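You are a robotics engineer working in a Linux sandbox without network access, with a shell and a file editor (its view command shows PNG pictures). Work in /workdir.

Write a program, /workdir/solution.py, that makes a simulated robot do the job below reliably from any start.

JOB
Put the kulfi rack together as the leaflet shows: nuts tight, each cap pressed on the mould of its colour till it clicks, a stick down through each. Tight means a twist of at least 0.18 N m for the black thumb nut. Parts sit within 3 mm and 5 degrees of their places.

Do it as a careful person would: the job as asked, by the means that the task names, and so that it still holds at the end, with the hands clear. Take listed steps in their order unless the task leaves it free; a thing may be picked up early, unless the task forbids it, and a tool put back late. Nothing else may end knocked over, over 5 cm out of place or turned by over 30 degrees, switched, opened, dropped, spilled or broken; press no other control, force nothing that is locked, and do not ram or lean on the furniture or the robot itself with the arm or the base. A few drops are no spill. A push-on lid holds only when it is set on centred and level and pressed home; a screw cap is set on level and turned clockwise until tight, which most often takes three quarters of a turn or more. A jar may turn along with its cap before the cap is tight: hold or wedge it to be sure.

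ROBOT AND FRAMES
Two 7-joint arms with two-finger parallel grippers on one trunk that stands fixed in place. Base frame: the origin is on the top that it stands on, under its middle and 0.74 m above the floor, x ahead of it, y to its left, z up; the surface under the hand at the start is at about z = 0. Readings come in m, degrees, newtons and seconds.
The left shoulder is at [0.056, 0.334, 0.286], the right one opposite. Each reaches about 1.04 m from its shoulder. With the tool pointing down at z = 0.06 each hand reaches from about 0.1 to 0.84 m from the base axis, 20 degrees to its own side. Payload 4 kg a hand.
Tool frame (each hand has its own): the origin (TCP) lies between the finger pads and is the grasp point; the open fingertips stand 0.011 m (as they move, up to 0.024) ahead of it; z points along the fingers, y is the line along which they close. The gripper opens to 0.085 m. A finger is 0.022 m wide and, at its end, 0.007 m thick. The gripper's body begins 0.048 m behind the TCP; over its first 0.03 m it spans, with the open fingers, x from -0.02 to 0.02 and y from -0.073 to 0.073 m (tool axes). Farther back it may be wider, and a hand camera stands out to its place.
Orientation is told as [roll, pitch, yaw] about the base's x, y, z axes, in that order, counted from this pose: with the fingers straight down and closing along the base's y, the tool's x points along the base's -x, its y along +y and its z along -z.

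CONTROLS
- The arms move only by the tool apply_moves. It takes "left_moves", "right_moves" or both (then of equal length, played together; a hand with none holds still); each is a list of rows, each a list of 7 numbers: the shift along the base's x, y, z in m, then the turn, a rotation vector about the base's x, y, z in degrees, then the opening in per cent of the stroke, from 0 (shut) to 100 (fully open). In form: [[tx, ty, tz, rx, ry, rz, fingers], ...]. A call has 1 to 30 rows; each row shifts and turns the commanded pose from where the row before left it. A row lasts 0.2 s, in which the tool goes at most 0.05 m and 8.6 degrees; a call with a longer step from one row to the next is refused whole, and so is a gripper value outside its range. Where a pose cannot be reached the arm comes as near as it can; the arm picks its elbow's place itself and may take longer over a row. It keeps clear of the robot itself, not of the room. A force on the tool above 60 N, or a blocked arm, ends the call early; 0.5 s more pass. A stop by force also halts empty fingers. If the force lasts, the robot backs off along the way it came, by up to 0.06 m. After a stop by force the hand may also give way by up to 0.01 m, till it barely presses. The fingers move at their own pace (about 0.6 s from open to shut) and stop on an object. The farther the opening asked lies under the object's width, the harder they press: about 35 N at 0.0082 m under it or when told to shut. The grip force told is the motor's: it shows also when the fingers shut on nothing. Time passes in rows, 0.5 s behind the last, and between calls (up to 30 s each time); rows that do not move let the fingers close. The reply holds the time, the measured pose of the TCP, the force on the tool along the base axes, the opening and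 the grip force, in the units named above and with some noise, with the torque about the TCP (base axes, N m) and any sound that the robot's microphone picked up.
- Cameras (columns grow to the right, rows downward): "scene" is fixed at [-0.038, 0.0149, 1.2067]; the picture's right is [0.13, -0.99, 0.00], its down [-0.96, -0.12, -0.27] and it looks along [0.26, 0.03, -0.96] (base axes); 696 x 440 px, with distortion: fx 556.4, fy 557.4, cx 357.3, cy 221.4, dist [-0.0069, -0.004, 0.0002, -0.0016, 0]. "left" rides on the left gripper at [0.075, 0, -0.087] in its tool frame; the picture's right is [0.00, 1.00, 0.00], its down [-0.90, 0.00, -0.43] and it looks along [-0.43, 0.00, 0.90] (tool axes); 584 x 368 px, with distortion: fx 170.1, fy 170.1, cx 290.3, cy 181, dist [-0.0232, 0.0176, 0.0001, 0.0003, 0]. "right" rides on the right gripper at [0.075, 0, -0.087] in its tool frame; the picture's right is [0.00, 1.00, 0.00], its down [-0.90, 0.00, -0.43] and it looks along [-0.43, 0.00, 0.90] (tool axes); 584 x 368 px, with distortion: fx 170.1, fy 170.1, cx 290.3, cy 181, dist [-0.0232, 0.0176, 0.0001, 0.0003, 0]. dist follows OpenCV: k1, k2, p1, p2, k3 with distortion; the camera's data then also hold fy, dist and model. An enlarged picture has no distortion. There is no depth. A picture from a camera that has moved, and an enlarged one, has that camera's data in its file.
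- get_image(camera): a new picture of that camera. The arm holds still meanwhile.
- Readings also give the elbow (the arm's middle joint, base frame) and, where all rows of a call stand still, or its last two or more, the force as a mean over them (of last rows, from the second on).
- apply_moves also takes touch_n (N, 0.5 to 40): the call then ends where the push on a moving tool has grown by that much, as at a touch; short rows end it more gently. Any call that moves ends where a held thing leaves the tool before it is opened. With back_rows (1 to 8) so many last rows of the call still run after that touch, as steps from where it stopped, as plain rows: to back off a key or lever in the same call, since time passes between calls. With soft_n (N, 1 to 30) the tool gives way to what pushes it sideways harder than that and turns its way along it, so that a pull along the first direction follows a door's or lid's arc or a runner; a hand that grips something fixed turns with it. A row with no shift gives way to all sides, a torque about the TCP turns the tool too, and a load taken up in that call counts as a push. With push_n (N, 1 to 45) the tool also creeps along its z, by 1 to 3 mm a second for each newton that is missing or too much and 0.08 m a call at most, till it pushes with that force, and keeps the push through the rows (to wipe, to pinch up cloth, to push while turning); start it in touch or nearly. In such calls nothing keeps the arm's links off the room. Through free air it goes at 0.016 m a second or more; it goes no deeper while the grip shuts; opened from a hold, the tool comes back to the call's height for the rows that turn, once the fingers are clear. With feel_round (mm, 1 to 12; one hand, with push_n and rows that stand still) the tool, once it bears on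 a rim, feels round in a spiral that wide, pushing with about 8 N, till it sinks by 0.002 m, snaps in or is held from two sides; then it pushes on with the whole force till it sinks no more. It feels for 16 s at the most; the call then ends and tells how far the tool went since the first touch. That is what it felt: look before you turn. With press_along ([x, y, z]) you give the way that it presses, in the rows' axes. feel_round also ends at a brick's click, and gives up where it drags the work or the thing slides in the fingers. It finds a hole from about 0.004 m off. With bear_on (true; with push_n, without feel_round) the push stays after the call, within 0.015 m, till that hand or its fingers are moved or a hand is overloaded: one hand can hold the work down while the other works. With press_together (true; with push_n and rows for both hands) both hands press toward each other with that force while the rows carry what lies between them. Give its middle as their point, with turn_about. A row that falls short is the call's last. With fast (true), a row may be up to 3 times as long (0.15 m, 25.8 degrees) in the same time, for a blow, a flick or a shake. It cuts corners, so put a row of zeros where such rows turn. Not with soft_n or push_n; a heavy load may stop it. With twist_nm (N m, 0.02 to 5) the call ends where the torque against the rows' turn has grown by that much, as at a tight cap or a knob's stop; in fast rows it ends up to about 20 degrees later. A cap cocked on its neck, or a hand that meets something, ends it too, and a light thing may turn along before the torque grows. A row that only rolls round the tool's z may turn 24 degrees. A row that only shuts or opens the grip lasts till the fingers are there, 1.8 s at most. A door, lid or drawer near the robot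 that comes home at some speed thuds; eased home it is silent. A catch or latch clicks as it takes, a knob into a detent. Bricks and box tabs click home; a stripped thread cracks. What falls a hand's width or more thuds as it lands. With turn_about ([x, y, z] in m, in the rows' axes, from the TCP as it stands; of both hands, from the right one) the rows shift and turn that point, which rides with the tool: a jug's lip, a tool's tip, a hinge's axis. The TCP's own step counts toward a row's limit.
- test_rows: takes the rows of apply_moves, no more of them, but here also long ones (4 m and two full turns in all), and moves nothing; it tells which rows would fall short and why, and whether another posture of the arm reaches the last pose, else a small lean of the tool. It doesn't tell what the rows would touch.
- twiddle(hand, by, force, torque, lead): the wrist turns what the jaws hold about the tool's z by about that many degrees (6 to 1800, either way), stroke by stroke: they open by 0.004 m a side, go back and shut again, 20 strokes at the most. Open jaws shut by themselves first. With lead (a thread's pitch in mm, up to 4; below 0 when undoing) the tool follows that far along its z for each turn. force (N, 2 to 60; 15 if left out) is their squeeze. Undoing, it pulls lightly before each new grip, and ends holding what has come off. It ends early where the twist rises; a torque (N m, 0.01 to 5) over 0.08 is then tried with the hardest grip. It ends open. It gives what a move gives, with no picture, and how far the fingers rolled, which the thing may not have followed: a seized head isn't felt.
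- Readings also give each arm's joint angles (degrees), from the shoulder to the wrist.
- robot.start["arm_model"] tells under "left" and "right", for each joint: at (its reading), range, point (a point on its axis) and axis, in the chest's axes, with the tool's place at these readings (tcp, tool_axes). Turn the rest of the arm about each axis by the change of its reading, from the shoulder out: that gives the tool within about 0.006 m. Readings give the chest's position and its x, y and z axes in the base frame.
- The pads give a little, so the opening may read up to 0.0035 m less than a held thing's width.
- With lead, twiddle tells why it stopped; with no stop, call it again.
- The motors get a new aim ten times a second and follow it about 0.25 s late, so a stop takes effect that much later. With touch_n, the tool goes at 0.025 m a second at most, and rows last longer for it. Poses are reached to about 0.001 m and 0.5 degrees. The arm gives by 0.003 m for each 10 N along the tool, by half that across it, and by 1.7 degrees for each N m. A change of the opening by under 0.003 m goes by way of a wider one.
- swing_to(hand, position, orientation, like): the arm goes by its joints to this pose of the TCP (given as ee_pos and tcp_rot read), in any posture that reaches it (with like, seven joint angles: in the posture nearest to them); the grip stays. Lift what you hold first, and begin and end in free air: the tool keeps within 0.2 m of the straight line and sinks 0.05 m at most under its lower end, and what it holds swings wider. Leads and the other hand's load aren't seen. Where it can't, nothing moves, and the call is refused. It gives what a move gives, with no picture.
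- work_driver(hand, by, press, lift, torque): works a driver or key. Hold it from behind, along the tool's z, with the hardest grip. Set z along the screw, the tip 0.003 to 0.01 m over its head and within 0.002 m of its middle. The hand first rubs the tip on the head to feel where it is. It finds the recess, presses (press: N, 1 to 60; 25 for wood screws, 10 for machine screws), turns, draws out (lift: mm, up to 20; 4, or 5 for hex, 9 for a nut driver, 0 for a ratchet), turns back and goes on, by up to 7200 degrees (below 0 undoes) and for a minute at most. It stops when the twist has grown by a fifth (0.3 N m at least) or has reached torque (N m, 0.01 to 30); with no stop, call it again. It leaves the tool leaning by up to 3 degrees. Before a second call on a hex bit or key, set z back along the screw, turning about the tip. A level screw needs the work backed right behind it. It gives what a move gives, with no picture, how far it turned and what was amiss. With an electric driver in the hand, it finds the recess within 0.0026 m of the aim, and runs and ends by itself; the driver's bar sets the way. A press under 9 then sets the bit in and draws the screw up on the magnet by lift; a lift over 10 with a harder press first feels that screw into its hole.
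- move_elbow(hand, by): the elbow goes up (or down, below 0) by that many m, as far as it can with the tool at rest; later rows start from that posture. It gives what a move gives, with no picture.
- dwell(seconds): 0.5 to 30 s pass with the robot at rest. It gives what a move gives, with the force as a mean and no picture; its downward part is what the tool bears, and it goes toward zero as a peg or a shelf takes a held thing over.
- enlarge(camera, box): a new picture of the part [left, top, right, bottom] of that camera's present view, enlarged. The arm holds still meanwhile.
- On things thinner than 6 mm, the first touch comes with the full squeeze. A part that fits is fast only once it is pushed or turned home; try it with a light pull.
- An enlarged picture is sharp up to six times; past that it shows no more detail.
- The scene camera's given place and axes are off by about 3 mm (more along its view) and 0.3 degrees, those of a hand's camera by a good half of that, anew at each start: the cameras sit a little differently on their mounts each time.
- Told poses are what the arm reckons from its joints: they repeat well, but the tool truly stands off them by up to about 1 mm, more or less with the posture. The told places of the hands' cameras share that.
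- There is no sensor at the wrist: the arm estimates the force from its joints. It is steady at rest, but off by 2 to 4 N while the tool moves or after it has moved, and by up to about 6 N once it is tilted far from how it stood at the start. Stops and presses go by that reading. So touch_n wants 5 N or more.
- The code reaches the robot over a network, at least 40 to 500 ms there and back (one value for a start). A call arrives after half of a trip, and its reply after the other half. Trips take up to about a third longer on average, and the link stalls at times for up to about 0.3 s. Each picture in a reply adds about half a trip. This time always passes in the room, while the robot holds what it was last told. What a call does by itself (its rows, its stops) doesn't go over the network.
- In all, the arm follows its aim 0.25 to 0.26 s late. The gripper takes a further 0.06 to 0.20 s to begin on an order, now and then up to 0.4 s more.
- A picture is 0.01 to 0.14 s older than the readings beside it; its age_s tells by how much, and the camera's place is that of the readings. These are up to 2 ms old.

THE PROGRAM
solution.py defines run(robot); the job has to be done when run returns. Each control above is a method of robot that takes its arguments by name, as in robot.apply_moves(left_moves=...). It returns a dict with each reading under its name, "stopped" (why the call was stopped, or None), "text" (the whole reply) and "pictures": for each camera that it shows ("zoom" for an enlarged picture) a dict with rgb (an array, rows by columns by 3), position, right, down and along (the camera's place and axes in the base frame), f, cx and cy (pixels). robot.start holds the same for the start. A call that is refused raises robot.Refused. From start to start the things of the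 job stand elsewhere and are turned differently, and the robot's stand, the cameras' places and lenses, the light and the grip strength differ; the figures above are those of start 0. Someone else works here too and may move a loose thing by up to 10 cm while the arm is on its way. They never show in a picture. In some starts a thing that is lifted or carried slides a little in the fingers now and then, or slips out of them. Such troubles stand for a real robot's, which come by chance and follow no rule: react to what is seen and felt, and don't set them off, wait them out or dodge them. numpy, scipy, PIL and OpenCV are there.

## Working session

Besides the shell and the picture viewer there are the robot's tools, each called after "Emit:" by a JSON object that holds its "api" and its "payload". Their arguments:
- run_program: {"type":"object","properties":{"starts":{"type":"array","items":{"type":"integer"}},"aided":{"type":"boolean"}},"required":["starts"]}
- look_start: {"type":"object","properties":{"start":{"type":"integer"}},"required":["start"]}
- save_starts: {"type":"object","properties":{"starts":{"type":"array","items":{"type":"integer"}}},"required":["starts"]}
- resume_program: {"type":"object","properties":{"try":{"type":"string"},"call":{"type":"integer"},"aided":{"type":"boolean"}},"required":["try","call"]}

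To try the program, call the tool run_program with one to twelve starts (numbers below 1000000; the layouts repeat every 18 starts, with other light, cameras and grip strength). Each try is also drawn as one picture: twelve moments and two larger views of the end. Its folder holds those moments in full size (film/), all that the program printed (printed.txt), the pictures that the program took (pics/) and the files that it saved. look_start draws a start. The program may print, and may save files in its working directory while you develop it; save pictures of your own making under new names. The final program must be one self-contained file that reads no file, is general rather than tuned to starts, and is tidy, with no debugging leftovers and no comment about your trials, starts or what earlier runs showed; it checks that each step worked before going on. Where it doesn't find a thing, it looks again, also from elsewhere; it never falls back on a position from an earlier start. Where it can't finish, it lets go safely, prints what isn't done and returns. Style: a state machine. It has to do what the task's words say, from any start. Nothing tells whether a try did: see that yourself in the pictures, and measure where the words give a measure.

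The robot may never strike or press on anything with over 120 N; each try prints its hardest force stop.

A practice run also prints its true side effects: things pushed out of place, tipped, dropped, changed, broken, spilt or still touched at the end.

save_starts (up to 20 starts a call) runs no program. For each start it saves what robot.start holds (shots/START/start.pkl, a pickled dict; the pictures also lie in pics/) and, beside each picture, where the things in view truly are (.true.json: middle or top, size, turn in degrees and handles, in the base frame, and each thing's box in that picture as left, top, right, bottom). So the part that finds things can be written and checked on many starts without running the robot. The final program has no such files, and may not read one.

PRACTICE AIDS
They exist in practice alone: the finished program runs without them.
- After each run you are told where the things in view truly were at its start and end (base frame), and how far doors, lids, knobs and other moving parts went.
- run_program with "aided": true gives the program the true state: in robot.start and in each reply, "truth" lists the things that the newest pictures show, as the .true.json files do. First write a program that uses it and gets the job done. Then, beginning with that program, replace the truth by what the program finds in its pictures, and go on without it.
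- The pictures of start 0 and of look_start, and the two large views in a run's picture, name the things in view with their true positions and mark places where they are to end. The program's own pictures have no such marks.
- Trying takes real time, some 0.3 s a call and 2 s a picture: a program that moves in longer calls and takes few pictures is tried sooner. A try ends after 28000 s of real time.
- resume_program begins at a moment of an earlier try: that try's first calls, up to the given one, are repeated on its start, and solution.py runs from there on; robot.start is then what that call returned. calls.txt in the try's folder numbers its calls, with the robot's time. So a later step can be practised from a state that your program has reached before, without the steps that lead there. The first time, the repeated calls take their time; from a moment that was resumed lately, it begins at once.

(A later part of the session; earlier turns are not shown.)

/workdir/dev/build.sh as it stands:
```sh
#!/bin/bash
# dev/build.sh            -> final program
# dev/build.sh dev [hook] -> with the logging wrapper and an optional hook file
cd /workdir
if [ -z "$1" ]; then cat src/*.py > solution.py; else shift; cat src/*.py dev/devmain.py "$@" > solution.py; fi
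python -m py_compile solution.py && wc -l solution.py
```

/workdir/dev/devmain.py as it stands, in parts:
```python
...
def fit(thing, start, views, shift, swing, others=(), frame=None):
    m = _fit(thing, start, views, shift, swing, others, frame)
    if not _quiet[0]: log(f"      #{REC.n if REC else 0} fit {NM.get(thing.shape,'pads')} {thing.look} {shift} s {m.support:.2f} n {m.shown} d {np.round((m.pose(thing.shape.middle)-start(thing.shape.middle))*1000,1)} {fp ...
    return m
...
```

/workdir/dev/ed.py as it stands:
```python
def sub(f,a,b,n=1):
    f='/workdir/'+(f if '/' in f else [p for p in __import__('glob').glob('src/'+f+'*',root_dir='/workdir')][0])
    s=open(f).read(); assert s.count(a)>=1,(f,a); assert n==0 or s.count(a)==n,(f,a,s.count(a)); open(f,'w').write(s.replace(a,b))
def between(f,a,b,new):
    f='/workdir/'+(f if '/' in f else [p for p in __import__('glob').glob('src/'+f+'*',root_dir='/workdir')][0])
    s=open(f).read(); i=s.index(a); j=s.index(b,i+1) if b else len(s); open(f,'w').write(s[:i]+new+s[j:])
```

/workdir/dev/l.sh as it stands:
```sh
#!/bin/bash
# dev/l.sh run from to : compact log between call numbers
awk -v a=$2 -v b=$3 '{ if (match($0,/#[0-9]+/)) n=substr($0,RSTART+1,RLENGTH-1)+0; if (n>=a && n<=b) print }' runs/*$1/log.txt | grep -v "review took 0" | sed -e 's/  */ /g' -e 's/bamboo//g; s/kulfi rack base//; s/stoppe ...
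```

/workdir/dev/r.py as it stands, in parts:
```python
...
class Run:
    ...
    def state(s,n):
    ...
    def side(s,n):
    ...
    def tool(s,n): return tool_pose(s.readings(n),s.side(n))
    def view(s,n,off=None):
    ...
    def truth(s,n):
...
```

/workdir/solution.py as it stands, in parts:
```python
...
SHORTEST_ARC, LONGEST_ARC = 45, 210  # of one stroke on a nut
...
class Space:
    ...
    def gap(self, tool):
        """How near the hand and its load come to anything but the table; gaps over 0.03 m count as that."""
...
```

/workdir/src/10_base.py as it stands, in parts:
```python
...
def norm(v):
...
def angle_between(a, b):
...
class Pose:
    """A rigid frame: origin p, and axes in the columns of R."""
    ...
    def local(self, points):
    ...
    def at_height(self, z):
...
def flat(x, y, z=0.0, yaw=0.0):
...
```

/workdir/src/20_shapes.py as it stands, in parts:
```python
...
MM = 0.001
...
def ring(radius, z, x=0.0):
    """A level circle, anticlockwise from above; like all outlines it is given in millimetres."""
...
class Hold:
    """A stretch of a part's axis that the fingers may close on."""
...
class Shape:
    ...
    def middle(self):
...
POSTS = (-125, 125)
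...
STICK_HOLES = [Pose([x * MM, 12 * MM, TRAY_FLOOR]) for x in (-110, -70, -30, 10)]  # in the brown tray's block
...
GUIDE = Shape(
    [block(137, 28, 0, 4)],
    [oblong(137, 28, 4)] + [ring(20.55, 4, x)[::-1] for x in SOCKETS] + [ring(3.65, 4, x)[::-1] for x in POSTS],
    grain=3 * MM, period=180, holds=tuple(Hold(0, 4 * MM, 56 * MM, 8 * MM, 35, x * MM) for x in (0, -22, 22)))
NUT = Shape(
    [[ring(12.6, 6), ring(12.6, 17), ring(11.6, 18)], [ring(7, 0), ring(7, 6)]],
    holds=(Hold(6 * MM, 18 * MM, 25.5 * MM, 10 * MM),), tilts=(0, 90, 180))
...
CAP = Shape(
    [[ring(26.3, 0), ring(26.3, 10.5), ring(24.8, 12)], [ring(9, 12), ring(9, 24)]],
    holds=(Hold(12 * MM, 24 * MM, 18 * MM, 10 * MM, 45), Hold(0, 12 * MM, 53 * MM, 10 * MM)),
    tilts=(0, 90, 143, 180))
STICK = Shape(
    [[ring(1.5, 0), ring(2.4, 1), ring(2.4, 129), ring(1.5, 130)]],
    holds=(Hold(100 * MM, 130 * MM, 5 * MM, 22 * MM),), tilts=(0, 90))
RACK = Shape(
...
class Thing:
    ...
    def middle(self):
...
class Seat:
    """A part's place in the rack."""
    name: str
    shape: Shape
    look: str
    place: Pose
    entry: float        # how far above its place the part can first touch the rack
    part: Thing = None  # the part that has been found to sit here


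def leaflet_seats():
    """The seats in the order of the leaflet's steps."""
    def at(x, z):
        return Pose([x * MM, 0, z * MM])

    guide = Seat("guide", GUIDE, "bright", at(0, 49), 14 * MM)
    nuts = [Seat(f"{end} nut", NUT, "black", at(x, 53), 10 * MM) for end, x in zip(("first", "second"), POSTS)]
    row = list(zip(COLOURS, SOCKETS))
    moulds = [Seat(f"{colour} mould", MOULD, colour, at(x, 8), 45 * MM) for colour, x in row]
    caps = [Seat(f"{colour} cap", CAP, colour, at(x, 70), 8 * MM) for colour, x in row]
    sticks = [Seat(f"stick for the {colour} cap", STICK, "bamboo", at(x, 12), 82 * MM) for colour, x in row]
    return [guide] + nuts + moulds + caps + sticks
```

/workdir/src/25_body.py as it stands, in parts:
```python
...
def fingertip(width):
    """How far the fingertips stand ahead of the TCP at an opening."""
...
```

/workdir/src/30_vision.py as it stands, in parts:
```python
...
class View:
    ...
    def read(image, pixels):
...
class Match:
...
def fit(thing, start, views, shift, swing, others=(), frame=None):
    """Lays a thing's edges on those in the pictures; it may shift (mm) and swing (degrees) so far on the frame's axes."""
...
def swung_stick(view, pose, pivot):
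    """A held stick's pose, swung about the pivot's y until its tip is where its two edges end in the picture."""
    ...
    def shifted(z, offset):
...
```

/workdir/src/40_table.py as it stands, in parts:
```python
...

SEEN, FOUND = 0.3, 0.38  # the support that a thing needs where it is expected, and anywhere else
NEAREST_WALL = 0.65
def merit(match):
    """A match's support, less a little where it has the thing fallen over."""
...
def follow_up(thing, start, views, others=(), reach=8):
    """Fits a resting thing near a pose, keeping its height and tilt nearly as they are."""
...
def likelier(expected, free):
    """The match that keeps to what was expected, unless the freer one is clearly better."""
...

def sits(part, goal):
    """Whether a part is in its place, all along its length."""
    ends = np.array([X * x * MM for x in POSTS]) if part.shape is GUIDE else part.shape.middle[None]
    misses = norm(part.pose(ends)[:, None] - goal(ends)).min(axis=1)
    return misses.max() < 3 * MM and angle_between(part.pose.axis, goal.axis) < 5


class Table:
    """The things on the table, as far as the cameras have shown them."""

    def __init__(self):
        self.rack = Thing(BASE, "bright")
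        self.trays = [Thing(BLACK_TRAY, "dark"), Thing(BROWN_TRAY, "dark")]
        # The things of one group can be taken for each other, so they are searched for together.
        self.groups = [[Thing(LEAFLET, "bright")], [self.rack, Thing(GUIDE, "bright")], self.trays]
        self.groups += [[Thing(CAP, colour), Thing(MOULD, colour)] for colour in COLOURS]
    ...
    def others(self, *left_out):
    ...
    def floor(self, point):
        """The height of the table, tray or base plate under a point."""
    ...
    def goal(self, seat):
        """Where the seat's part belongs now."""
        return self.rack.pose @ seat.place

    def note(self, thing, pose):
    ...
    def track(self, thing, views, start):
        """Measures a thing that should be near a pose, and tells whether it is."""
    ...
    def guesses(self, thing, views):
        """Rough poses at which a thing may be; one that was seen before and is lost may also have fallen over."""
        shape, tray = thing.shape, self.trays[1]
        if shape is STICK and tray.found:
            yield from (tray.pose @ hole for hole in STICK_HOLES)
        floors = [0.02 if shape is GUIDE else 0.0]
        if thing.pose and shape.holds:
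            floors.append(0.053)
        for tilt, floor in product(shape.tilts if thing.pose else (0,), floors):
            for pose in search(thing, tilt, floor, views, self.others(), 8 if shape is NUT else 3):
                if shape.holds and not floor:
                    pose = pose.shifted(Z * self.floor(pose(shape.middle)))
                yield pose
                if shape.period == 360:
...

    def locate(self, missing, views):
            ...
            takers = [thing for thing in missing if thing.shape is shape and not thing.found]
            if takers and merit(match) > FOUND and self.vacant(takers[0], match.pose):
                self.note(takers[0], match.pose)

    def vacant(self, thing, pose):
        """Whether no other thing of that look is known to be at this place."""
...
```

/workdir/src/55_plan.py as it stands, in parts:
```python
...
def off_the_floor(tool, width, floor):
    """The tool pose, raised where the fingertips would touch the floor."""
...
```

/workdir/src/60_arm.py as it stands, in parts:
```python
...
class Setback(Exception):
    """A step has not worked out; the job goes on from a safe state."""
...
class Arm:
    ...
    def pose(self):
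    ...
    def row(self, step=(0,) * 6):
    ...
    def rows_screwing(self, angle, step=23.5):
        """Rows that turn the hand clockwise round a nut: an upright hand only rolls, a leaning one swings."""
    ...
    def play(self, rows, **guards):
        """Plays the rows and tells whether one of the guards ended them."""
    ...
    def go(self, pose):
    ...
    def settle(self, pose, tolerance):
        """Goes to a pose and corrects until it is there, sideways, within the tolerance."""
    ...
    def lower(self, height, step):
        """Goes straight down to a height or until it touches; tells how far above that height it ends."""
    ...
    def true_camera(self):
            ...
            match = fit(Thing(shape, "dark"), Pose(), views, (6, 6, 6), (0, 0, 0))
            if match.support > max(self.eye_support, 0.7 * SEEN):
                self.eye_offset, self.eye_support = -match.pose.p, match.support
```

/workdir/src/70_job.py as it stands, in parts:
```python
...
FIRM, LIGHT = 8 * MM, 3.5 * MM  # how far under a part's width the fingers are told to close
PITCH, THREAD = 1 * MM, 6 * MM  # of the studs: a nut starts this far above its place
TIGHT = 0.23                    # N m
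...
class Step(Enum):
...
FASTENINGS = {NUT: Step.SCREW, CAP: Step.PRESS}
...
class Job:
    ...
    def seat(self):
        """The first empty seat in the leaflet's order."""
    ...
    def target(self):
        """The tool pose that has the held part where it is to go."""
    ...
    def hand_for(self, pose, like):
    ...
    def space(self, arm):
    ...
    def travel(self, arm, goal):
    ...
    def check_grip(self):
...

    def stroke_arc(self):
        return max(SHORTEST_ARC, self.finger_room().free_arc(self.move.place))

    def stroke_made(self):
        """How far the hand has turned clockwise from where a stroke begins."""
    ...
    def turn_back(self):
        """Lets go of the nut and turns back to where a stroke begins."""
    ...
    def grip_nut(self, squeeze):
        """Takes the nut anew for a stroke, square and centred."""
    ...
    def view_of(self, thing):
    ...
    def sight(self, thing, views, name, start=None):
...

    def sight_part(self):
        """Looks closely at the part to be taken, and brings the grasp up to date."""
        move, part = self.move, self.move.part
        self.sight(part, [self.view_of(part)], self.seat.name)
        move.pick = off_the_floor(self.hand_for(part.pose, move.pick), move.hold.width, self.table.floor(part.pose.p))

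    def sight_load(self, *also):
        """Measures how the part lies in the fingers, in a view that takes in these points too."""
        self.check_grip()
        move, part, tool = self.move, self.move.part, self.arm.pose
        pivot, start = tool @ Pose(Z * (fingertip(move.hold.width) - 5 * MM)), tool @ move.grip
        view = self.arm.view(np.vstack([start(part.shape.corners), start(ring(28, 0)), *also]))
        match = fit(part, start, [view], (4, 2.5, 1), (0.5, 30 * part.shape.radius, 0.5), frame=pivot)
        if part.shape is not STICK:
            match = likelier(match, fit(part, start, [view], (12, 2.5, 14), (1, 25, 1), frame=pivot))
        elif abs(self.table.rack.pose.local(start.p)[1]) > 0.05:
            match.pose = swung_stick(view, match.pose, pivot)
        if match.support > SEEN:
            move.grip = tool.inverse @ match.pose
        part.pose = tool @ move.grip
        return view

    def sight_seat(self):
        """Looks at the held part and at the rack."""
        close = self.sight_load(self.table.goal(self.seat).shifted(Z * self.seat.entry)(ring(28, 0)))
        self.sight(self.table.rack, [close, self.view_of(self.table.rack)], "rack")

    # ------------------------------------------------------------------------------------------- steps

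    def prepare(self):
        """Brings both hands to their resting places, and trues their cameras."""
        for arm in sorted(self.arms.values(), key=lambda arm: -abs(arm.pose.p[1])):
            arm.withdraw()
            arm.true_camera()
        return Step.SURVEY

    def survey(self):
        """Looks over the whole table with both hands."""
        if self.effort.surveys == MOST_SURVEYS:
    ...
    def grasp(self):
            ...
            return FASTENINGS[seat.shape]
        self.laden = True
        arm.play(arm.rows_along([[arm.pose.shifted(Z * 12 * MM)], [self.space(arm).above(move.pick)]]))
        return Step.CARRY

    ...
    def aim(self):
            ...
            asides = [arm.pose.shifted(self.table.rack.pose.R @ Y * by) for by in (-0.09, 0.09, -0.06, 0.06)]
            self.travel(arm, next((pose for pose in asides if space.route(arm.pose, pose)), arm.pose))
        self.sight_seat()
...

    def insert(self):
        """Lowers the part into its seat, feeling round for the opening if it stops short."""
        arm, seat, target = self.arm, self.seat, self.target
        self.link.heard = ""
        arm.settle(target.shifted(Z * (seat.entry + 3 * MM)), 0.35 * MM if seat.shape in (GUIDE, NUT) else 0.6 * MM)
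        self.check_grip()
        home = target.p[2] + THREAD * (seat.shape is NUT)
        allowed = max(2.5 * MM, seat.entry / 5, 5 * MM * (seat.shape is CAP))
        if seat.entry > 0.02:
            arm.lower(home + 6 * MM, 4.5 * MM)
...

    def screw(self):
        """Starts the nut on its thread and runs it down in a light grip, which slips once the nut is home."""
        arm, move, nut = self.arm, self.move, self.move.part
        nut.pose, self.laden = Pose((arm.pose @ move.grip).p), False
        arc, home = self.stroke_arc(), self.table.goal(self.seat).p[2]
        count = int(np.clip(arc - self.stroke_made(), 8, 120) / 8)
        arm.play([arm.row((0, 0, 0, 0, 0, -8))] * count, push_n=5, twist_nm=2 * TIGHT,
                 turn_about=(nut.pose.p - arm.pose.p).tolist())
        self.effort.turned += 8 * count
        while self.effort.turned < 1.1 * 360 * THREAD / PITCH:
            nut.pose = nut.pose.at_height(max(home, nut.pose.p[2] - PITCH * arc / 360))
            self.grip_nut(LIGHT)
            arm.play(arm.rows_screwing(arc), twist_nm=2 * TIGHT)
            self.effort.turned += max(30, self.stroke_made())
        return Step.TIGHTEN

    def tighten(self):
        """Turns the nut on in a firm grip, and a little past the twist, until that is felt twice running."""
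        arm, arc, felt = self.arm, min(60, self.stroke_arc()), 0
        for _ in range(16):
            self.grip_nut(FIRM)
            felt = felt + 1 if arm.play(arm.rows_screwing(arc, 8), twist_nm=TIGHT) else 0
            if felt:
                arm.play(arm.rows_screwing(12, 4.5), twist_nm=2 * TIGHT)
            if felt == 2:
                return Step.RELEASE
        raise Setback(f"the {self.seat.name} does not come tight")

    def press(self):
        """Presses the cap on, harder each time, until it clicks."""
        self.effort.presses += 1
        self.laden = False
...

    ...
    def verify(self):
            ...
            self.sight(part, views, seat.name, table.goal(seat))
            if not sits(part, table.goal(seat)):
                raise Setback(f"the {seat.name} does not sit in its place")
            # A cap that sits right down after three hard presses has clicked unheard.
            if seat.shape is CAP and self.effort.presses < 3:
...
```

```bash
cd /workdir && cat > /tmp/e.py <<'E'
exec(open('/workdir/dev/ed.py').read())
between('70','    def screw(self):','    def press(self):','''    def screw(self):
        """Starts the nut on its thread and runs it down in a light grip, which slips once the nut is home."""
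        arm, effort, nut = self.arm, self.effort, self.move.part
        nut.pose, self.laden = Pose((arm.pose @ self.move.grip).p), False
        arc, home = self.stroke_arc(), self.table.goal(self.seat).p[2]
        if not effort.turned:
            count = int(np.clip(arc - self.stroke_made(), 8, 120) / 8)
            arm.play([arm.row((0, 0, 0, 0, 0, -8))] * count, push_n=5, turn_about=(nut.pose.p - arm.pose.p).tolist())
            effort.turned = 8 * count
        while effort.turned < 1.1 * 360 * THREAD / PITCH:
            nut.pose = nut.pose.at_height(max(home, nut.pose.p[2] - PITCH * arc / 360))
            self.grip_nut(LIGHT)
            arm.play(arm.rows_screwing(arc), twist_nm=2 * TIGHT)
            effort.turned += max(30, self.stroke_made())
        return Step.TIGHTEN

    def tighten(self):
        """Turns the nut on in a firm grip, and a little past the twist, until that is felt twice running."""
        arm, felt = self.arm, 0
        for _ in range(16):
            self.grip_nut(FIRM)
            felt = felt + 1 if arm.play(arm.rows_screwing(SHORTEST_ARC, 8), twist_nm=TIGHT) else 0
            if felt:
                arm.play(arm.rows_screwing(12, 4.5), twist_nm=2 * TIGHT)
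            if felt == 2:
                self.turn_back()
                return Step.RELEASE
        self.effort.turned = 0
        raise Setback(f"the {self.seat.name} does not come tight")

''')
sub('70','''        self.laden = True
        arm.play(arm.rows_along''','''        self.laden, self.effort.turned = True, 0
        arm.play(arm.rows_along''')
sub('70','''            if not sits(part, table.goal(seat)):
''','''            if not sits(part, table.goal(seat)):
                self.effort.turned = 0
''')
E
python /tmp/e.py; OMP_NUM_THREADS=1 python dev/p1.py 4 9 | cut -c1-90 & OMP_NUM_THREADS=1 python dev/p1.py 15 11 | cut -c1-90; wait; dev/l.sh 028_start0 36 62 150;  dev/l.sh 028_start0 448 480 150
```

```text
15 49s G:r25/9 N:r15/4>r0/1a210 N:l25/8>r0/1a210 M:r0/1 M:l0/1 M:l5/1 M:l0/1 C:r20/5 C:l5/
11 46s G:r25/8 N:r5/5>r0/1a210 N:r40/9>l0/2a210 M:l0/0 M:l0/0 M:r10/3 M:l0/1 C:r0/0 C:l30/
4 105s G:r20/8 N:r0/1a210 N:r0/1>l10/11a75 M:r0/0 M:l0/1 M:l0/0 M:l15/4 C:r10/4 C:r0/0 C:l
9 88s G:l5/6 N:r0/1a210 N:r0/5a120 M:l0/1 M:l25/6 M:r0/0 M:l0/1 C:l0/0 C:r10/4 C:r0/1 C:r0
 #36 fit GUIDE bright (8, 8, 3) s 0.89 n 326 d [-2.1 -1.2 0.3] [ 275.4 -349.2 20. ] yaw 90.0 tilt 0.0 | holed guide err [0.4 0.8 0. ] tilt 0
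 #36 fit GUIDE bright (10, 10, 10) s 0.89 n 326 d [-2.1 -1.3 0.4] [ 275.4 -349.2 20.1] yaw 90.0 tilt 0.2 | holed guide err [0.4 0.8 0.1] tilt 0
 #38 fit GUIDE bright (8, 8, 3) s 0.88 n 267 d [ 0.2 -0.3 0. ] [ 275.6 -349.6 20. ] yaw 89.9 tilt 0.0 | holed guide err [0.6 0.4 0. ] tilt 0
 #38 fit GUIDE bright (10, 10, 10) s 0.88 n 267 d [ 0.2 -0.3 0.1] [ 275.6 -349.6 20.1] yaw 89.9 tilt 0.1 | holed guide err [0.6 0.4 0.1] tilt 0
 #40  {'touch_n': 7} -> [ 275.7 -346.4 36.1] yaw 89.8 tilt 164.7 F [1.1, -1.7, 0.8] w 0.0725 g 0.0 q3 -11.3  stop 
[115s #43] GRASP guide
[119s #45] CARRY guide
[122s #46] AIM guide
 #48 fit GUIDE bright (4, 2.5, 1) s 0.66 n 205 d [ 0.2 -0.8 0.2] [113.9 -63.5 110.4] yaw 113.6 tilt 0.6 | holed guide err [ 0.9 -0.5 0.4] tilt 0
 #48 fit GUIDE bright (12, 2.5, 14) s 0.67 n 205 d [ 0.2 -0.8 -0.1] [113.9 -63.6 110.1] yaw 113.5 tilt 0.6 | holed guide err [ 0.9 -0.6 0.1] tilt 0
 #49 fit BASE bright (8, 8, 3) s 0.70 n 537 d [-0.5 -1. -0.2] [195.2 -27.5 0.1] yaw -66.8 tilt 0.0 |  err [1.2 0.5 0.3] tilt 0
 !! SETBACK the left arm has no clear way {'left': [89.3, 19.0, 3.9, 125.9, 10.3, 21.5, -28.4], 'right': [-69.9, 14.2, -5.3, 101.2, 1.4, 64.8, -0.9]}
[123s #49] RECOVER guide
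 #51 fit GUIDE bright (4, 2.5, 1) s 0.67 n 206 d [ 0.4 0.2 -0. ] [114.1 -63.3 170.8] yaw 113.6 tilt 0.4 | holed guide err [ 0.2 -0.3 0.8] tilt 0
 #51 fit GUIDE bright (12, 2.5, 14) s 0.67 n 206 d [ 0.4 0.2 -0.2] [114.2 -63.3 170.6] yaw 113.6 tilt 0.4 | holed guide err [ 0.2 -0.3 0.6] tilt 0
[126s #52] REDIRECT guide
[126s #52] CARRY guide
[129s #53] AIM guide
 #55 fit GUIDE bright (4, 2.5, 1) s 0.73 n 205 d [-0.1 0.2 -0.1] [278. 7.8 108.4] yaw 113.1 tilt 0.2 | holed guide err [ 1. -0.2 0.4] tilt 1
 #55 fit GUIDE bright (12, 2.5, 14) s 0.74 n 206 d [-0.1 0.3 -0.6] [278. 7.8 107.9] yaw 113.0 tilt 0.2 | holed guide err [ 1. -0.2 -0.1] tilt 1
 #56 fit BASE bright (8, 8, 3) s 0.70 n 536 d [-0.4 -0.1 0.1] [194.7 -27.6 0.2] yaw -66.4 tilt 0.0 |  err [0.7 0.4 0.5] tilt 0
 #58 fit GUIDE bright (4, 2.5, 1) s 0.68 n 206 d [0.1 0.2 0. ] [194.3 -26.6 108.7] yaw 113.5 tilt 0.2 | holed guide err [ 0.3 0.4 -0.3] tilt 1
 #58 fit GUIDE bright (12, 2.5, 14) s 0.68 n 206 d [0.1 0.2 0.3] [194.3 -26.6 109. ] yaw 113.5 tilt 0.2 | holed guide err [ 0.3 0.4 -0. ] tilt 1
[134s #58] INSERT guide
 #448  {'touch_n': 7} -> [ 353.9 -281. 136.9] yaw -160.1 tilt 177.0 F [1.6, 0.6, 0.2] w 0.0208 g 0.0 q3 -34.4  stop 
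[824s #449] GRASP stick for the green cap
[827s #451] CARRY stick for the green cap
[830s #452] AIM stick for the green cap
 #454 fit STICK  (4, 2.5, 1) s 0.53 n 218 d [ 1.2 -1.8 0. ] [104.3 -36.2 118.5] yaw -112.9 tilt 0.2 |  stick err [4.2 3. 0.5] tilt 3
 #455 fit RACK bright (8, 8, 3) s 0.53 n 644 d [0.8 0.3 0.1] [197.4 -24.3 0.3] yaw -66.3 tilt 0.0 |  err [2.4 1.7 0.6] tilt 0
 #458 fit STICK  (4, 2.5, 1) s 0.56 n 224 d [0.3 0.2 0. ] [185.5 2.6 112.8] yaw -112.9 tilt 0.5 |  stick err [3.8 3.2 0.8] tilt 3
 #459 fit RACK bright (8, 8, 3) s 0.63 n 433 d [-0.7 -0.2 -0.5] [196.8 -24.6 -0.1] yaw -66.2 tilt 0.0 |  err [1.8 1.4 0.1] tilt 0
[836s #459] INSERT stick for the green cap
 #464  {'touch_n': 7} -> [183.8 3.9 226.3] yaw -113.0 tilt 180.0 F [1.6, 0.5, 1.6] w 0.0047 g 32.2 q3 -59.1  stop STOP
 #465  {'touch_n': 7} -> [184.2 3.8 225.5] yaw -113.0 tilt 180.0 F [1.2, 0.9, 0.1] w 0.0047 g 32.3 q3 -59.0  stop STOP
 #466  {'touch_n': 7} -> [183.6 3.7 213.2] yaw -113.0 tilt 179.9 F [-0.2, 0.4, 0.9] w 0.0047 g 31.9 q3 -57.9  stop STOP
 !! SETBACK the stick for the green cap does not go down into its seat {'left': [-60.5, 13.7, 6.4, 101.8, -1.7, 64.5, 2.1], 'right': [25.8, 22.5, -57.
[848s #466] RECOVER stick for the green cap
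 #468 fit STICK  (4, 2.5, 1) s 0.37 n 222 d [-0.2 -1.3 0. ] [184.4 0.8 140.4] yaw -112.9 tilt 0.4 |  stick err [ 4.8 6.1 -0.6] tilt 9
[849s #469] REDIRECT stick for the green cap
[849s #469] CARRY stick for the green cap
[852s #470] AIM stick for the green cap
 #472 fit STICK  (4, 2.5, 1) s 0.37 n 206 d [-1.3 0.1 -0. ] [101.9 -34.9 118.6] yaw -140.0 tilt 0.4 |  stick err [ 5.5 3.3 -0.4] tilt 8
 #473 fit RACK bright (8, 8, 3) s 0.52 n 714 d [ 0.7 -0.4 0.1] [197.5 -25. -0. ] yaw -66.3 tilt 0.0 |  err [2.4 1. 0.2] tilt 0
 #476 fit STICK  (4, 2.5, 1) s 0.60 n 208 d [1.6 1.2 0.2] [187.6 3.3 112.2] yaw -139.6 tilt 0.8 |  stick err [3. 0.6 1.2] tilt 1
 #477 fit RACK bright (8, 8, 3) s 0.63 n 402 d [-0.5 -0.2 -0.3] [196.9 -25.2 -0.3] yaw -66.2 tilt 0.0 |  err [ 1.9 0.8 -0. ] tilt 0
[858s #477] INSERT stick for the green cap
 #480  {'touch_n': 7} -> [183.2 1.7 149.5] yaw -139.7 tilt 173.4 F [0.0, 0.1, -0.9] w 0.0047 g 31.6 q3 -44.9  stop 
```

```bash
cd /workdir && cat > dev/fin.py <<'E'
# final true state of runs: tilt / z of the parts as last seen
exec(open('/workdir/dev/r.py').read())
for d in sys.argv[1:]:
    r=Run(d); ns=[n for n in sorted(r.calls) if len(r.truth(n))>=14]
    T=r.truth(ns[-1]); print(d,ns[-1],max(r.calls),[(t['name'].split()[-1][:2],t.get('tilt'),round(t['centre'][2]*1e3)) for t in T])
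E
OMP_NUM_THREADS=1 python dev/fin.py 028_start{0,5,9,15,16}; dev/l.sh 028_start9 457 463 150; dev/l.sh 028_start15 493 497 150; cat dev/t6.py; OMP_NUM_THREADS=1 python dev/t6.py 028_start16 | cut -c1-200 | head -40
```

```text
028_start0 557 557 [('ba', 0, 31), ('gu', 0, 51), ('mo', 1, 43), ('st', 3, 77), ('mo', 0, 43), ('st', 3, 77), ('mo', 1, 43), ('st', 2, 77), ('mo', 0, 43), ('st', 2, 77), ('nu', 0, 62), ('nu', 0, 62), ('ca', 1, 82), ('ca', 0, 82), ('ca', 1, 82), ('ca', 0, 82)]
028_start5 541 541 [('ba', 0, 31), ('gu', 0, 51), ('mo', 0, 43), ('st', 2, 77), ('mo', 0, 43), ('st', 2, 77), ('mo', 0, 43), ('st', 3, 77), ('mo', 1, 43), ('st', 2, 77), ('nu', 0, 62), ('nu', 0, 62), ('ca', 0, 82), ('ca', 0, 82), ('ca', 0, 82), ('ca', 1, 82)]
028_start9 626 626 [('ba', 0, 31), ('gu', 0, 51), ('mo', 0, 43), ('st', 0, 77), ('mo', 0, 43), ('st', 0, 77), ('mo', 0, 43), ('st', 0, 77), ('mo', 0, 43), ('st', 0, 77), ('nu', 0, 62), ('nu', 0, 62), ('ca', 0, 82), ('ca', 0, 82), ('ca', 0, 82), ('ca', 0, 82)]
028_start15 642 642 [('ba', 0, 31), ('gu', 0, 51), ('mo', 0, 43), ('st', 0, 77), ('mo', 0, 43), ('st', 0, 77), ('mo', 0, 43), ('st', 0, 77), ('mo', 0, 43), ('st', 3, 77), ('nu', 0, 62), ('nu', 0, 62), ('ca', 0, 82), ('ca', 0, 82), ('ca', 0, 82), ('ca', 0, 82)]
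028_start16 597 597 [('ba', 0, 31), ('gu', 0, 51), ('mo', 0, 43), ('st', 1, 77), ('mo', 3, 44), ('st', 3, 77), ('mo', 2, 43), ('st', 2, 78), ('mo', 0, 43), ('st', 3, 77), ('nu', 0, 62), ('nu', 0, 62), ('ca', 0, 82), ('ca', 3, 83), ('ca', 2, 82), ('ca', 0, 82)]
 #457  {'touch_n': 7} -> [347.5 50.9 151.3] yaw -128.4 tilt 179.4 F [-0.9, 0.3, -0.9] w 0.0047 g 32.2 q3 -21.8  stop 
 #458  {'touch_n': 7} -> [347.8 51.1 143.7] yaw -128.4 tilt 179.4 F [-1.3, -1.2, 2.5] w 0.0047 g 31.6 q3 -21.5  stop 
[912s #458] RELEASE stick for the pink cap
[915s #460] VERIFY stick for the pink cap
 #462 fit RACK bright (8, 8, 3) s 0.63 n 327 d [-0.8 0.3 -0.3] [347. -35.9 1.1] yaw -89.9 tilt 0.3 |  err [-1.1 2.1 1.4] tilt 0
 #462 fit STICK  (8, 8, 1) s 0.66 n 101 d [2.9 1.7 0. ] [348.7 52.7 13.2] yaw -89.9 tilt 0.7 |  stick err [1.5 3.8 1.1] tilt 2
 !! SETBACK the stick for the pink cap does not sit in its place {'left': [-37.0, 14.8, 35.7, 102.6, -9.3, 65.4, 10.7], 'right': [38.0, 29.7, -22.9, 8
[915s #462] RECOVER stick for the pink cap
[749s #494] VERIFY stick for the green cap
 #496 fit RACK bright (8, 8, 3) s 0.65 n 328 d [ 0. -0.1 -0.9] [330.4 -89. -0.4] yaw -99.9 tilt 0.1 |  err [-1.6 -1.1 -0.2] tilt 0
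 #496 fit STICK  (8, 8, 1) s 0.70 n 102 d [2.8 2.5 0. ] [337.2 -57.9 11.7] yaw -100.0 tilt 0.9 |  stick err [ 1.2 2. -0.3] tilt 3
 !! SETBACK the stick for the green cap does not sit in its place {'left': [-64.8, 13.7, 0.7, 101.7, 0.0, 64.4, 0.1], 'right': [19.4, 20.2, -32.8, 105
[749s #496] RECOVER stick for the green cap
 review STICK  MISSING
# true in-hand deviation at the first AIM look
exec(open('dev/r.py').read())
for d in sys.argv[1:]:
  r=Run(d); out=[]
  for k,(n,s,_) in enumerate(r.states):
    if s in('aim','set_down') and r.states[k-2][1]=='grasp':
        m=r.state(n)['move']; n+=1
        while r.calls[n][0]!='enlarge': n+=1
        tool=r.tool(n); P=tool@m.grip; mid=P(m.part.shape.middle); T=r.truth(n)
        if not T: continue
        t=min(T,key=lambda t:norm(mid-t['centre'])); e=(t['centre']-mid)@tool.R*1e3
        out.append(f"{NM[m.part.shape][0]}{m.side[0]}({e[0]:.0f},{e[1]:.0f},{e[2]:.0f}|{t['tilt']-P.tilt:.0f})".replace('-0','0'))
  print(d,' '.join(out))
print(t)
028_start16 Gl(0,-1,-1|0) Nl(-1,-1,1|1) Nr(-2,0,-1|1) Nr(-1,-1,-3|0) Nl(1,0,-2|1) Mr(-1,0,0|0) Mr(-2,1,-1|0) Ml(1,1,-1|1) Ml(1,0,0|0) Cl(1,1,1|1) Cl(1,1,1|1) Cl(0,-1,5|1) Cl(1,1,1|0) Sr(-4,0,0|2) Sr(-
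{'name': 'bamboo stick', 'centre': [0.185, -0.117, 0.187], 'size': [0.005, 0.005, 0.13], 'yaw': -77.0, 'tilt': 4, 'foot_top_z': [0.122, 0.252]}
```

```bash
cd /workdir && dev/l.sh 028_start16 407 442 150 | grep -v "(10, 10, 10)"; cat > /tmp/q.py <<'E'
exec(open('/workdir/dev/r.py').read())
r=Run('028_start16'); last=None
for n in sorted(r.calls):
    v=[(t['tilt'],round(t['centre'][2]*1e3)) for t in r.truth(n) if t['name'] in('green kulfi mould','orange kulfi mould')]
    if n>330 and len(v)==2 and v!=last: print(n,r.state(n-1)['step'],v,end=' | '); last=v
E
OMP_NUM_THREADS=1 python /tmp/q.py
```

```text
 #408  {'touch_n': 7} -> [188.3 88.1 39.1] yaw -116.7 tilt 179.6 F [-0.3, -0.7, 3.0] w 0.0344 g 0.1 q3 -34.2  stop 
[818s #409] GRASP orange cap
[821s #411] CARRY orange cap
 !! SETBACK the orange cap is not in the fingers {'left': [-55.7, 14.0, 12.3, 101.8, -3.1, 64.9, 3.8], 'right': [44.1, 36.1, -43.6, 101.6, 29.8, 54.4,
[821s #411] RECOVER orange cap
 #412  {} -> [188.5 88.3 138.5] yaw -116.8 tilt 179.9 F [0.9, -1.2, 1.6] w 0.0344 g 0.1 q3 -43.4 heard thud stop 
 review CAP orange [183.2 90.1 -0. ] yaw 0.0 tilt 0.0 s 0.73
 review STICK  MISSING
 review took 4.2
[824s #414] CHOOSE orange cap
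 plan 0.7s left cost 0.9 w 0.018000000000000002 pick [183.2 90.1 38.4] yaw 112.8 tilt 180.0 place [ 287.9 -131.4 108.6] yaw 113.8 tilt 179.9 spot None
[824s #414] REACH orange cap
 review STICK  MISSING
 #420 fit CAP orange (8, 8, 1) s 0.71 n 186 d [-1.3 -0.1 0.3] [181.9 90. 0.3] yaw -0.0 tilt 0.0 | orange mould cap err [-0.1 1. 0.3] tilt 0
 #422 fit CAP orange (8, 8, 1) s 0.70 n 160 d [-0.1 0. 0.2] [181.7 90. 0.5] yaw -0.0 tilt 0.0 | orange mould cap err [-0.3 1. 0.5] tilt 0
 #424  {'touch_n': 7} -> [181.2 89.6 39.6] yaw 112.6 tilt 179.6 F [0.3, 0.6, 0.0] w 0.034 g 0.1 q3 -19.5  stop 
[852s #426] GRASP orange cap
[855s #428] CARRY orange cap
[858s #429] AIM orange cap
 #430 fit CAP orange (4, 2.5, 1) s 0.38 n 121 d [ 1.5 -1. -0.1] [ 289.9 -134. 129.9] yaw 113.4 tilt 0.1 | orange mould cap err [ 0.9 -1.1 4.9] tilt 1
 #430 fit CAP orange (12, 2.5, 14) s 0.74 n 125 d [ 1.3 0.7 -4.5] [ 289.9 -132.6 125.5] yaw 113.4 tilt 1.0 | orange mould cap err [0.8 0.6 0.5] tilt 1
 #431 fit RACK bright (8, 8, 3) s 0.59 n 374 d [ 0.1 -0.1 -0.1] [ 306.6 -109.5 0. ] yaw -130.3 tilt 0.1 |  err [0.6 0.6 0.3] tilt 0
 #433 fit CAP orange (4, 2.5, 1) s 0.72 n 125 d [-0.6 -0.1 0.1] [ 287. -131.4 96.4] yaw 113.4 tilt 0.3 | orange mould cap err [0. 0.7 0.4] tilt 0
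 #433 fit CAP orange (12, 2.5, 14) s 0.72 n 125 d [-0.6 -0.1 0.2] [ 287. -131.4 96.5] yaw 113.4 tilt 0.3 | orange mould cap err [0. 0.7 0.5] tilt 0
 #434 fit RACK bright (8, 8, 3) s 0.60 n 345 d [-0.4 0. 0. ] [ 306.2 -109.4 0. ] yaw -130.2 tilt 0.1 |  err [0.2 0.6 0.3] tilt 0
[860s #434] INSERT orange cap
 #438  {'touch_n': 7} -> [ 287.2 -132.8 114.3] yaw 113.8 tilt 179.0 F [-0.8, 2.7, 6.3] w 0.0168 g 35.0 q3 -34.1 heard snap stop 
[867s #438] PRESS orange cap
 #439  {'push_n': 12, 'press_along': [0, 0, -1]} -> [ 287.4 -132.8 114.2] yaw 113.8 tilt 179.1 F [-1.7, 3.3, 11.7] w 0.0168 g 35.4 q3 -34.1  stop 
[869s #439] RELEASE orange cap
[872s #441] VERIFY orange cap
[872s #441] CHOOSE blue cap
 plan 0.4s left cost 1.0 w 0.018000000000000002 pick [390.7 391. 38.5] yaw -179.9 tilt 180.0 place [ 250.1 -175.9 108.6] yaw 117.0 tilt 179.9 spot Non
[872s #441] REACH blue cap
 review STICK  MISSING
331 reach [(0, 43), (0, 43)] | 396 press [(1, 43), (0, 43)] | 397 release [(0, 43), (0, 43)] | 512 insert [(4, 44), (0, 43)] | 538 insert [(4, 44), (3, 44)] | 539 insert [(4, 44), (2, 43)] | 590 insert [(3, 44), (2, 43)] | 
```

```bash
cd /workdir && cat > /tmp/q.py <<'E'
exec(open('/workdir/dev/r.py').read())
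f=lambda v:'('+','.join(f'{x*1e3:.1f}' for x in v[:2])+')'
for d in sys.argv[1:]:
  r=Run(d); G=[t for t in r.truth(0) if 'guide' in t['name']]
  for k,(n,s,_) in enumerate(r.states):
    st=r.state(n) if s in('reach','insert') else None
    if not st or st['move'].part.shape is not STICK: continue
    tb=st['table']; seat=next(x for x in tb.seats if not x.part)
    if s=='reach':
        e=[m for m in range(n+1,r.states[k+1][0]+1) if m in r.pic]
        if len(e)<3 or not G: continue
        g=flat(*G[0]['centre'][:2],0,G[0]['yaw'])@Pose([0,.064,0])
        h=min(STICK_HOLES,key=lambda h:norm((g@h).p-st['move'].part.pose.p))
        m=follow_up(tb.trays[1],tb.trays[1].pose,[r.view(e[0])],tb.others(tb.trays[1])); R=r.tool(e[0]).R
        m2=follow_up(tb.trays[1],tb.trays[1].pose,[r.view(e[0]),r.view(e[1])],tb.others(tb.trays[1]))
        print(d,r.side(e[0])[0],'hole survey',f(((tb.trays[1].pose@h).p-(g@h).p)@R),'near',f(((m.pose@h).p-(g@h).p)@R),f'{m.support:.2f}',f(((m2.pose@h).p-(g@h).p)@R),end=' ')
    else:
        cap=tb.seats[tb.seats.index(seat)-4].part; T=[t for t in r.truth(n-1) if t['name']==cap.look+' mould cap'][0]; R=r.tool(n).R
        vs=[r.view(n-1),r.view(n)]; m=follow_up(cap,cap.pose,vs[:1],tb.others(cap))
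        print('| rack',f((cap.middle-T['centre'])@R),'cap',f((m.pose(CAP.middle)-T['centre'])@R),f'{m.support:.2f}')
E
OMP_NUM_THREADS=1 python /tmp/q.py 028_start{0,5,9,15,16}
```

```text
028_start0 r hole survey (2.2,-2.6) near (1.8,-2.0) 0.65 (1.0,-0.9) | rack (1.9,0.7) cap (1.5,1.4) 0.76
028_start0 r hole survey (2.5,-2.6) near (1.9,-1.4) 0.67 (1.6,-1.5) | rack (1.7,1.5) cap (2.6,1.8) 0.73
| rack (1.2,1.9) cap (1.9,1.6) 0.74
028_start0 r hole survey (2.0,-3.2) near (1.1,-0.4) 0.70 (0.9,-0.6) | rack (1.9,1.1) cap (1.8,1.2) 0.71
028_start0 r hole survey (2.1,-3.3) near (1.3,-0.3) 0.71 (1.2,-0.2) | rack (1.6,1.1) cap (2.2,1.6) 0.74
| rack (1.9,1.8) cap (2.4,2.1) 0.75
028_start5 r hole survey (-3.9,-2.1) near (-3.0,-1.1) 0.72 (-3.3,-0.8) | rack (-2.1,0.7) cap (-1.8,-0.3) 0.79
028_start5 r hole survey (-3.2,-2.1) near (-2.3,-1.3) 0.72 (-2.6,-1.1) | rack (-0.2,0.2) cap (-1.2,-0.2) 0.78
028_start5 r hole survey (-2.9,-1.2) near (-2.0,-1.8) 0.72 (-2.2,-1.8) | rack (-2.1,0.0) cap (-1.9,-0.4) 0.79
028_start5 r hole survey (-2.4,-0.8) near (-1.5,-1.5) 0.74 (-1.7,-1.3) | rack (-2.3,-1.5) cap (-1.6,-1.5) 0.81
028_start9 r hole survey (1.0,-3.8) near (0.4,-1.4) 0.67 (0.5,-1.9) | rack (1.5,-1.0) cap (1.9,-0.2) 0.78
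028_start9 l hole survey (-3.3,-2.2) near (-0.8,0.3) 0.38 (-0.8,0.3) | rack (0.9,1.6) cap (0.5,0.2) 0.75
028_start9 r hole survey (0.2,-3.9) near (0.3,-0.6) 0.72 (0.1,-0.8) | rack (0.5,-0.8) cap (1.5,-1.1) 0.77
028_start9 r hole survey (-0.0,-3.8) near (0.4,-1.0) 0.70 (0.2,-1.2) | rack (0.1,-0.8) cap (1.5,-0.3) 0.76
028_start9 l hole survey (-3.9,-0.9) near (-1.5,0.6) 0.66 (-1.5,0.6) | rack (0.9,0.8) cap (0.7,0.0) 0.76
028_start9 r hole survey (-0.1,-3.8) near (0.6,-1.1) 0.70 (0.4,-1.3) | rack (-0.3,-0.7) cap (1.2,-0.1) 0.82
028_start15 r hole survey (-2.7,-0.8) near (-1.8,-2.1) 0.62 (-2.6,-1.3) | rack (-0.7,-1.7) cap (-1.1,0.0) 0.73
028_start15 r hole survey (-2.5,-0.6) near (-2.2,-0.3) 0.66 (-2.3,0.3) | rack (-1.6,-0.6) cap (-1.3,0.2) 0.72
028_start15 l hole survey (-1.8,2.3) near (-6.7,-3.3) 0.45 (-6.7,-3.3) | rack (-0.0,0.5) cap (0.3,-0.1) 0.75
028_start15 r hole survey (-2.0,0.5) near (-1.4,0.2) 0.67 (-1.6,0.3) | rack (-1.3,-0.1) cap (-0.9,-0.3) 0.74
028_start15 r hole survey (-2.3,0.2) near (-2.0,-0.2) 0.68 (-2.3,-0.1) | rack (-1.4,-0.2) cap (-1.0,-0.4) 0.78
028_start15 l hole survey (-1.3,2.6) near (-5.5,-0.7) 0.58 (-5.5,-0.7) | rack (1.1,1.6) cap (0.0,0.4) 0.80
028_start16 r hole survey (-0.0,-3.4) near (-0.8,-2.5) 0.65 (-1.0,-1.7) | rack (3.6,-1.3) cap (1.7,-0.4) 0.76
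028_start16 r hole survey (-0.1,-3.4) near (-0.8,-0.5) 0.71 (-0.9,-0.1) | rack (0.3,-0.1) cap (0.9,0.2) 0.75
028_start16 r hole survey (0.4,-3.5) near (-0.1,-1.1) 0.69 (-0.3,-1.1) | rack (2.8,-0.3) cap (1.9,0.4) 0.72
028_start16 r hole survey (-0.4,-3.3) near (-1.2,-0.5) 0.72 (-1.4,-1.2) | rack (1.3,-0.5) cap (1.1,0.1) 0.79
```

```bash
cd /workdir && for d in runs/028_* runs/023_*; do echo $d $(grep -c "\] SURVEY" $d/log.txt) $(awk '/review took/{exit} /review (STICK|NUT)/{printf "%s%s ", substr($2,1,1), $NF}' $d/log.txt) $(awk '/review took/{exit} /MISSING/{printf "%s ", $2}' $d/log.txt); done; grep "review STICK" runs/028_start16/log.txt | grep -v MISSING | cut -c1-100
```

```text
runs/028_start0 1 S0.62 S0.55 S0.47 S0.46 N0.75 N0.74
runs/028_start11 6 S0.58 S0.59 S0.56 S0.56 N0.51 NMISSING NUT
runs/028_start15 2 S0.67 S0.65 S0.41 SMISSING N0.70 N0.68 STICK
runs/028_start16 2 S0.63 S0.60 S0.43 SMISSING N0.77 N0.71 STICK
runs/028_start4 6 S0.64 S0.60 S0.48 S0.42 N0.78 N0.65
runs/028_start5 1 S0.66 S0.61 S0.56 S0.51 N0.71 N0.71
runs/028_start6 5 S0.60 S0.60 S0.56 S0.58 N0.59 N0.55
runs/028_start9 1 S0.67 S0.56 S0.53 S0.52 N0.78 N0.57
runs/023_start1 7 S0.63 S0.61 S0.53 SMISSING N0.76 N0.69 STICK
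runs/023_start10 6 S0.68 S0.61 S0.49 S0.38 N0.76 N0.63
runs/023_start13 1 S0.67 S0.62 S0.48 S0.45 N0.79 N0.79
runs/023_start2 1 S0.64 S0.61 S0.58 S0.55 N0.79 N0.62
runs/023_start3 1 S0.59 S0.57 S0.52 S0.48 N0.81 N0.75
runs/023_start7 2 S0.76 S0.74 S0.59 S0.50 N0.80 N0.73
    review STICK bamboo [ 352.1 -447.8    4.6] yaw -88.1 tilt 1.6 s 0.63
    review STICK bamboo [ 352.2 -408.8    4. ] yaw 0.0 tilt 1.2 s 0.60
    review STICK bamboo [ 347.8 -327.1    4.5] yaw -88.1 tilt 1.2 s 0.43
    review STICK bamboo [ 348.2 -367.     4. ] yaw 0.0 tilt 0.8 s 0.41
```

```bash
cd /workdir && cat > /tmp/e.py <<'E'
exec(open('/workdir/dev/ed.py').read())
sub('20','''    holds=(Hold(100 * MM, 130 * MM, 5 * MM, 22 * MM),), tilts=(0, 90))''','''    holds=(Hold(76 * MM, 130 * MM, 5 * MM, 40 * MM), Hold(100 * MM, 130 * MM, 5 * MM, 22 * MM)), tilts=(0, 90))''')
sub('20','''    entry: float        # how far above its place the part can first touch the rack
    part: Thing = None  # the part that has been found to sit here
''','''    entry: float        # how far above its place the part can first touch the rack
    on: "Seat" = None   # the seat from whose part the place is measured, if not from the rack
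    part: Thing = None  # the part that has been found to sit here
''')
sub('20','''    sticks = [Seat(f"stick for the {colour} cap", STICK, "bamboo", at(x, 12), 82 * MM) for colour, x in row]''','''    sticks = [Seat(f"stick for the {cap.name}", STICK, "bamboo", at(0, -58), 90 * MM, cap) for cap in caps]''')
sub('40','''SEEN, FOUND = 0.3, 0.38  # the support that a thing needs where it is expected, and anywhere else''','''FAINT, SEEN, FOUND = 0.21, 0.3, 0.38  # the support that a thing needs to be believed, to be measured, and to be found''')
sub('40','0.7 * SEEN','FAINT'); sub('60','0.7 * SEEN','FAINT')
between('40','def sits(','class Table','''def sits(part, goal):
    """Whether a part is in its place, all along its length; a stick has play in its cap."""
    ends = np.array([X * x * MM for x in POSTS]) if part.shape is GUIDE else part.shape.middle[None]
    misses = norm(part.pose(ends)[:, None] - goal(ends)).min(axis=1)
    play = 2 if part.shape is STICK else 1
    return misses.max() < 3 * MM * play and angle_between(part.pose.axis, goal.axis) < 5 * play


''')
sub('40','''        return self.rack.pose @ seat.place
''','''        return (seat.on.part if seat.on else self.rack).pose @ seat.place

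    def holes(self):
        """The holes in which the sticks stand ready."""
        return [self.trays[1].pose @ hole for hole in STICK_HOLES if self.trays[1].found]

    def hole_at(self, pose):
        return next((hole for hole in self.holes() if norm(hole.p - pose.p) < 12 * MM and pose.tilt < 10), None)
''')
sub('40','''        shape, tray = thing.shape, self.trays[1]
        if shape is STICK and tray.found:
            yield from (tray.pose @ hole for hole in STICK_HOLES)
''','''        shape = thing.shape
        if shape is STICK:
            yield from self.holes()
''')
sub('40','''            if takers and merit(match) > FOUND and self.vacant(takers[0], match.pose):
                self.note(takers[0], match.pose)
''','''            if takers and self.vacant(takers[0], match.pose):
                expected = shape is STICK and not takers[0].pose and self.hole_at(match.pose)
                if merit(match) > (FAINT if expected else FOUND):
                    self.note(takers[0], match.pose)
''')
between('70','    def sight_part(self):','    # ------------------------------------------------------------------------------------------- steps','''    def sight_part(self):
        """Looks closely at the part to be taken, and brings the grasp up to date."""
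        table, move, part = self.table, self.move, self.move.part
        self.sight(part, [self.view_of(part)], self.seat.name)
        if part.shape is STICK and table.hole_at(part.pose):
            # A stick leans a little in its hole. It is taken right over its foot, which is the end that has to be known.
            tray = table.trays[1]
            table.track(tray, [self.view_of(tray)], tray.pose)
            part.pose = table.hole_at(part.pose) or part.pose
        move.pick = off_the_floor(self.hand_for(part.pose, move.pick), move.hold.width, table.floor(part.pose.p))

    def sight_load(self, *also):
        """Measures how the part lies in the fingers, in a view that takes in these points too."""
        self.check_grip()
        move, part, tool = self.move, self.move.part, self.arm.pose
        pivot, start = tool @ Pose(Z * (fingertip(move.hold.width) - 5 * MM)), tool @ move.grip
        view = self.arm.view(np.vstack([start(part.shape.corners), start(ring(28, 0)), *also]))
        if part.shape is STICK:
            match = fit(part, start, [view], (0.5, 2.5, 0.5), (0.3, 0.3, 0.3), frame=pivot)
            if abs(self.table.rack.pose.local(start.p)[1]) > 0.05:
                match.pose = swung_stick(view, match.pose, pivot)
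        else:
            match = likelier(fit(part, start, [view], (4, 2.5, 1), (0.5, 30 * part.shape.radius, 0.5), frame=pivot),
                             fit(part, start, [view], (12, 2.5, 14), (1, 25, 1), frame=pivot))
        if match.support > SEEN:
            move.grip = tool.inverse @ match.pose
        part.pose = tool @ move.grip
        return view

    def sight_seat(self):
        """Looks at the held part and at the rack."""
        seat, rack = self.seat, self.table.rack
        close = self.sight_load(self.table.goal(seat).shifted(Z * seat.entry)(np.vstack([ring(28, 0), ring(28, -20)])))
        self.sight(rack, [close, self.view_of(rack)], "rack")
        if seat.on:
            self.sight(seat.on.part, [close], seat.on.name, self.table.goal(seat.on))

''')
between('70','    def insert(self):','    def screw(self):','''    def insert(self):
        """Lowers the part into its seat. A stick that misses is tried to either side, the ways it can swing in the grip."""
        self.link.heard = ""
        asides = (0, 4, -4, 8, -8) if self.seat.shape is STICK else (0,)
        if not any(self.lower_into(self.target.shifted(np.cross(self.target.R @ Y, Z) * by * MM)) for by in asides):
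            raise Setback(f"the {self.seat.name} does not go down into its seat")
        return FASTENINGS.get(self.seat.shape, Step.RELEASE)

''')
sub('70','''    def stroke_arc(self):''','''    def lower_into(self, target):
        """Comes down to a pose, feeling round for the opening if the part stops short, and tells whether it went in."""
        arm, seat = self.arm, self.seat
        start = target.shifted(Z * (seat.entry + 3 * MM))
        if arm.pose.p[2] < start.p[2]:
            arm.go(arm.pose.at_height(start.p[2]))
        arm.settle(start, 0.35 * MM if seat.shape in (GUIDE, NUT) else 0.6 * MM)
        self.check_grip()
        home = target.p[2] + THREAD * (seat.shape is NUT)
        allowed = max(2.5 * MM, seat.entry / 5, 5 * MM * (seat.shape is CAP))
        if seat.entry > 0.02:
            arm.lower(home + 6 * MM, 4.5 * MM)
        for spiral in (0,) if seat.shape is STICK else (0, 0, 3):
            if spiral:
                arm.play([arm.row()] * 2, push_n=8, feel_round=spiral, press_along=[0, 0, -1])
            arm.lower(home - 2.5 * MM, 1.5 * MM)
            if self.clicked or arm.pose.p[2] - home < allowed:
                return True
        return False

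    def stroke_arc(self):''')
E
python /tmp/e.py; dev/build.sh dev
```

```text
1802 solution.py
```

```bash
cd /workdir && cat > /tmp/e.py <<'E'
exec(open('/workdir/dev/ed.py').read())
sub('70','''            self.travel(arm, next((pose for pose in asides if''','''            asides.sort(key=lambda pose: -space.gap(pose))
            self.travel(arm, next((pose for pose in asides if''')
E
python /tmp/e.py; dev/build.sh dev
```

```text
1803 solution.py
```

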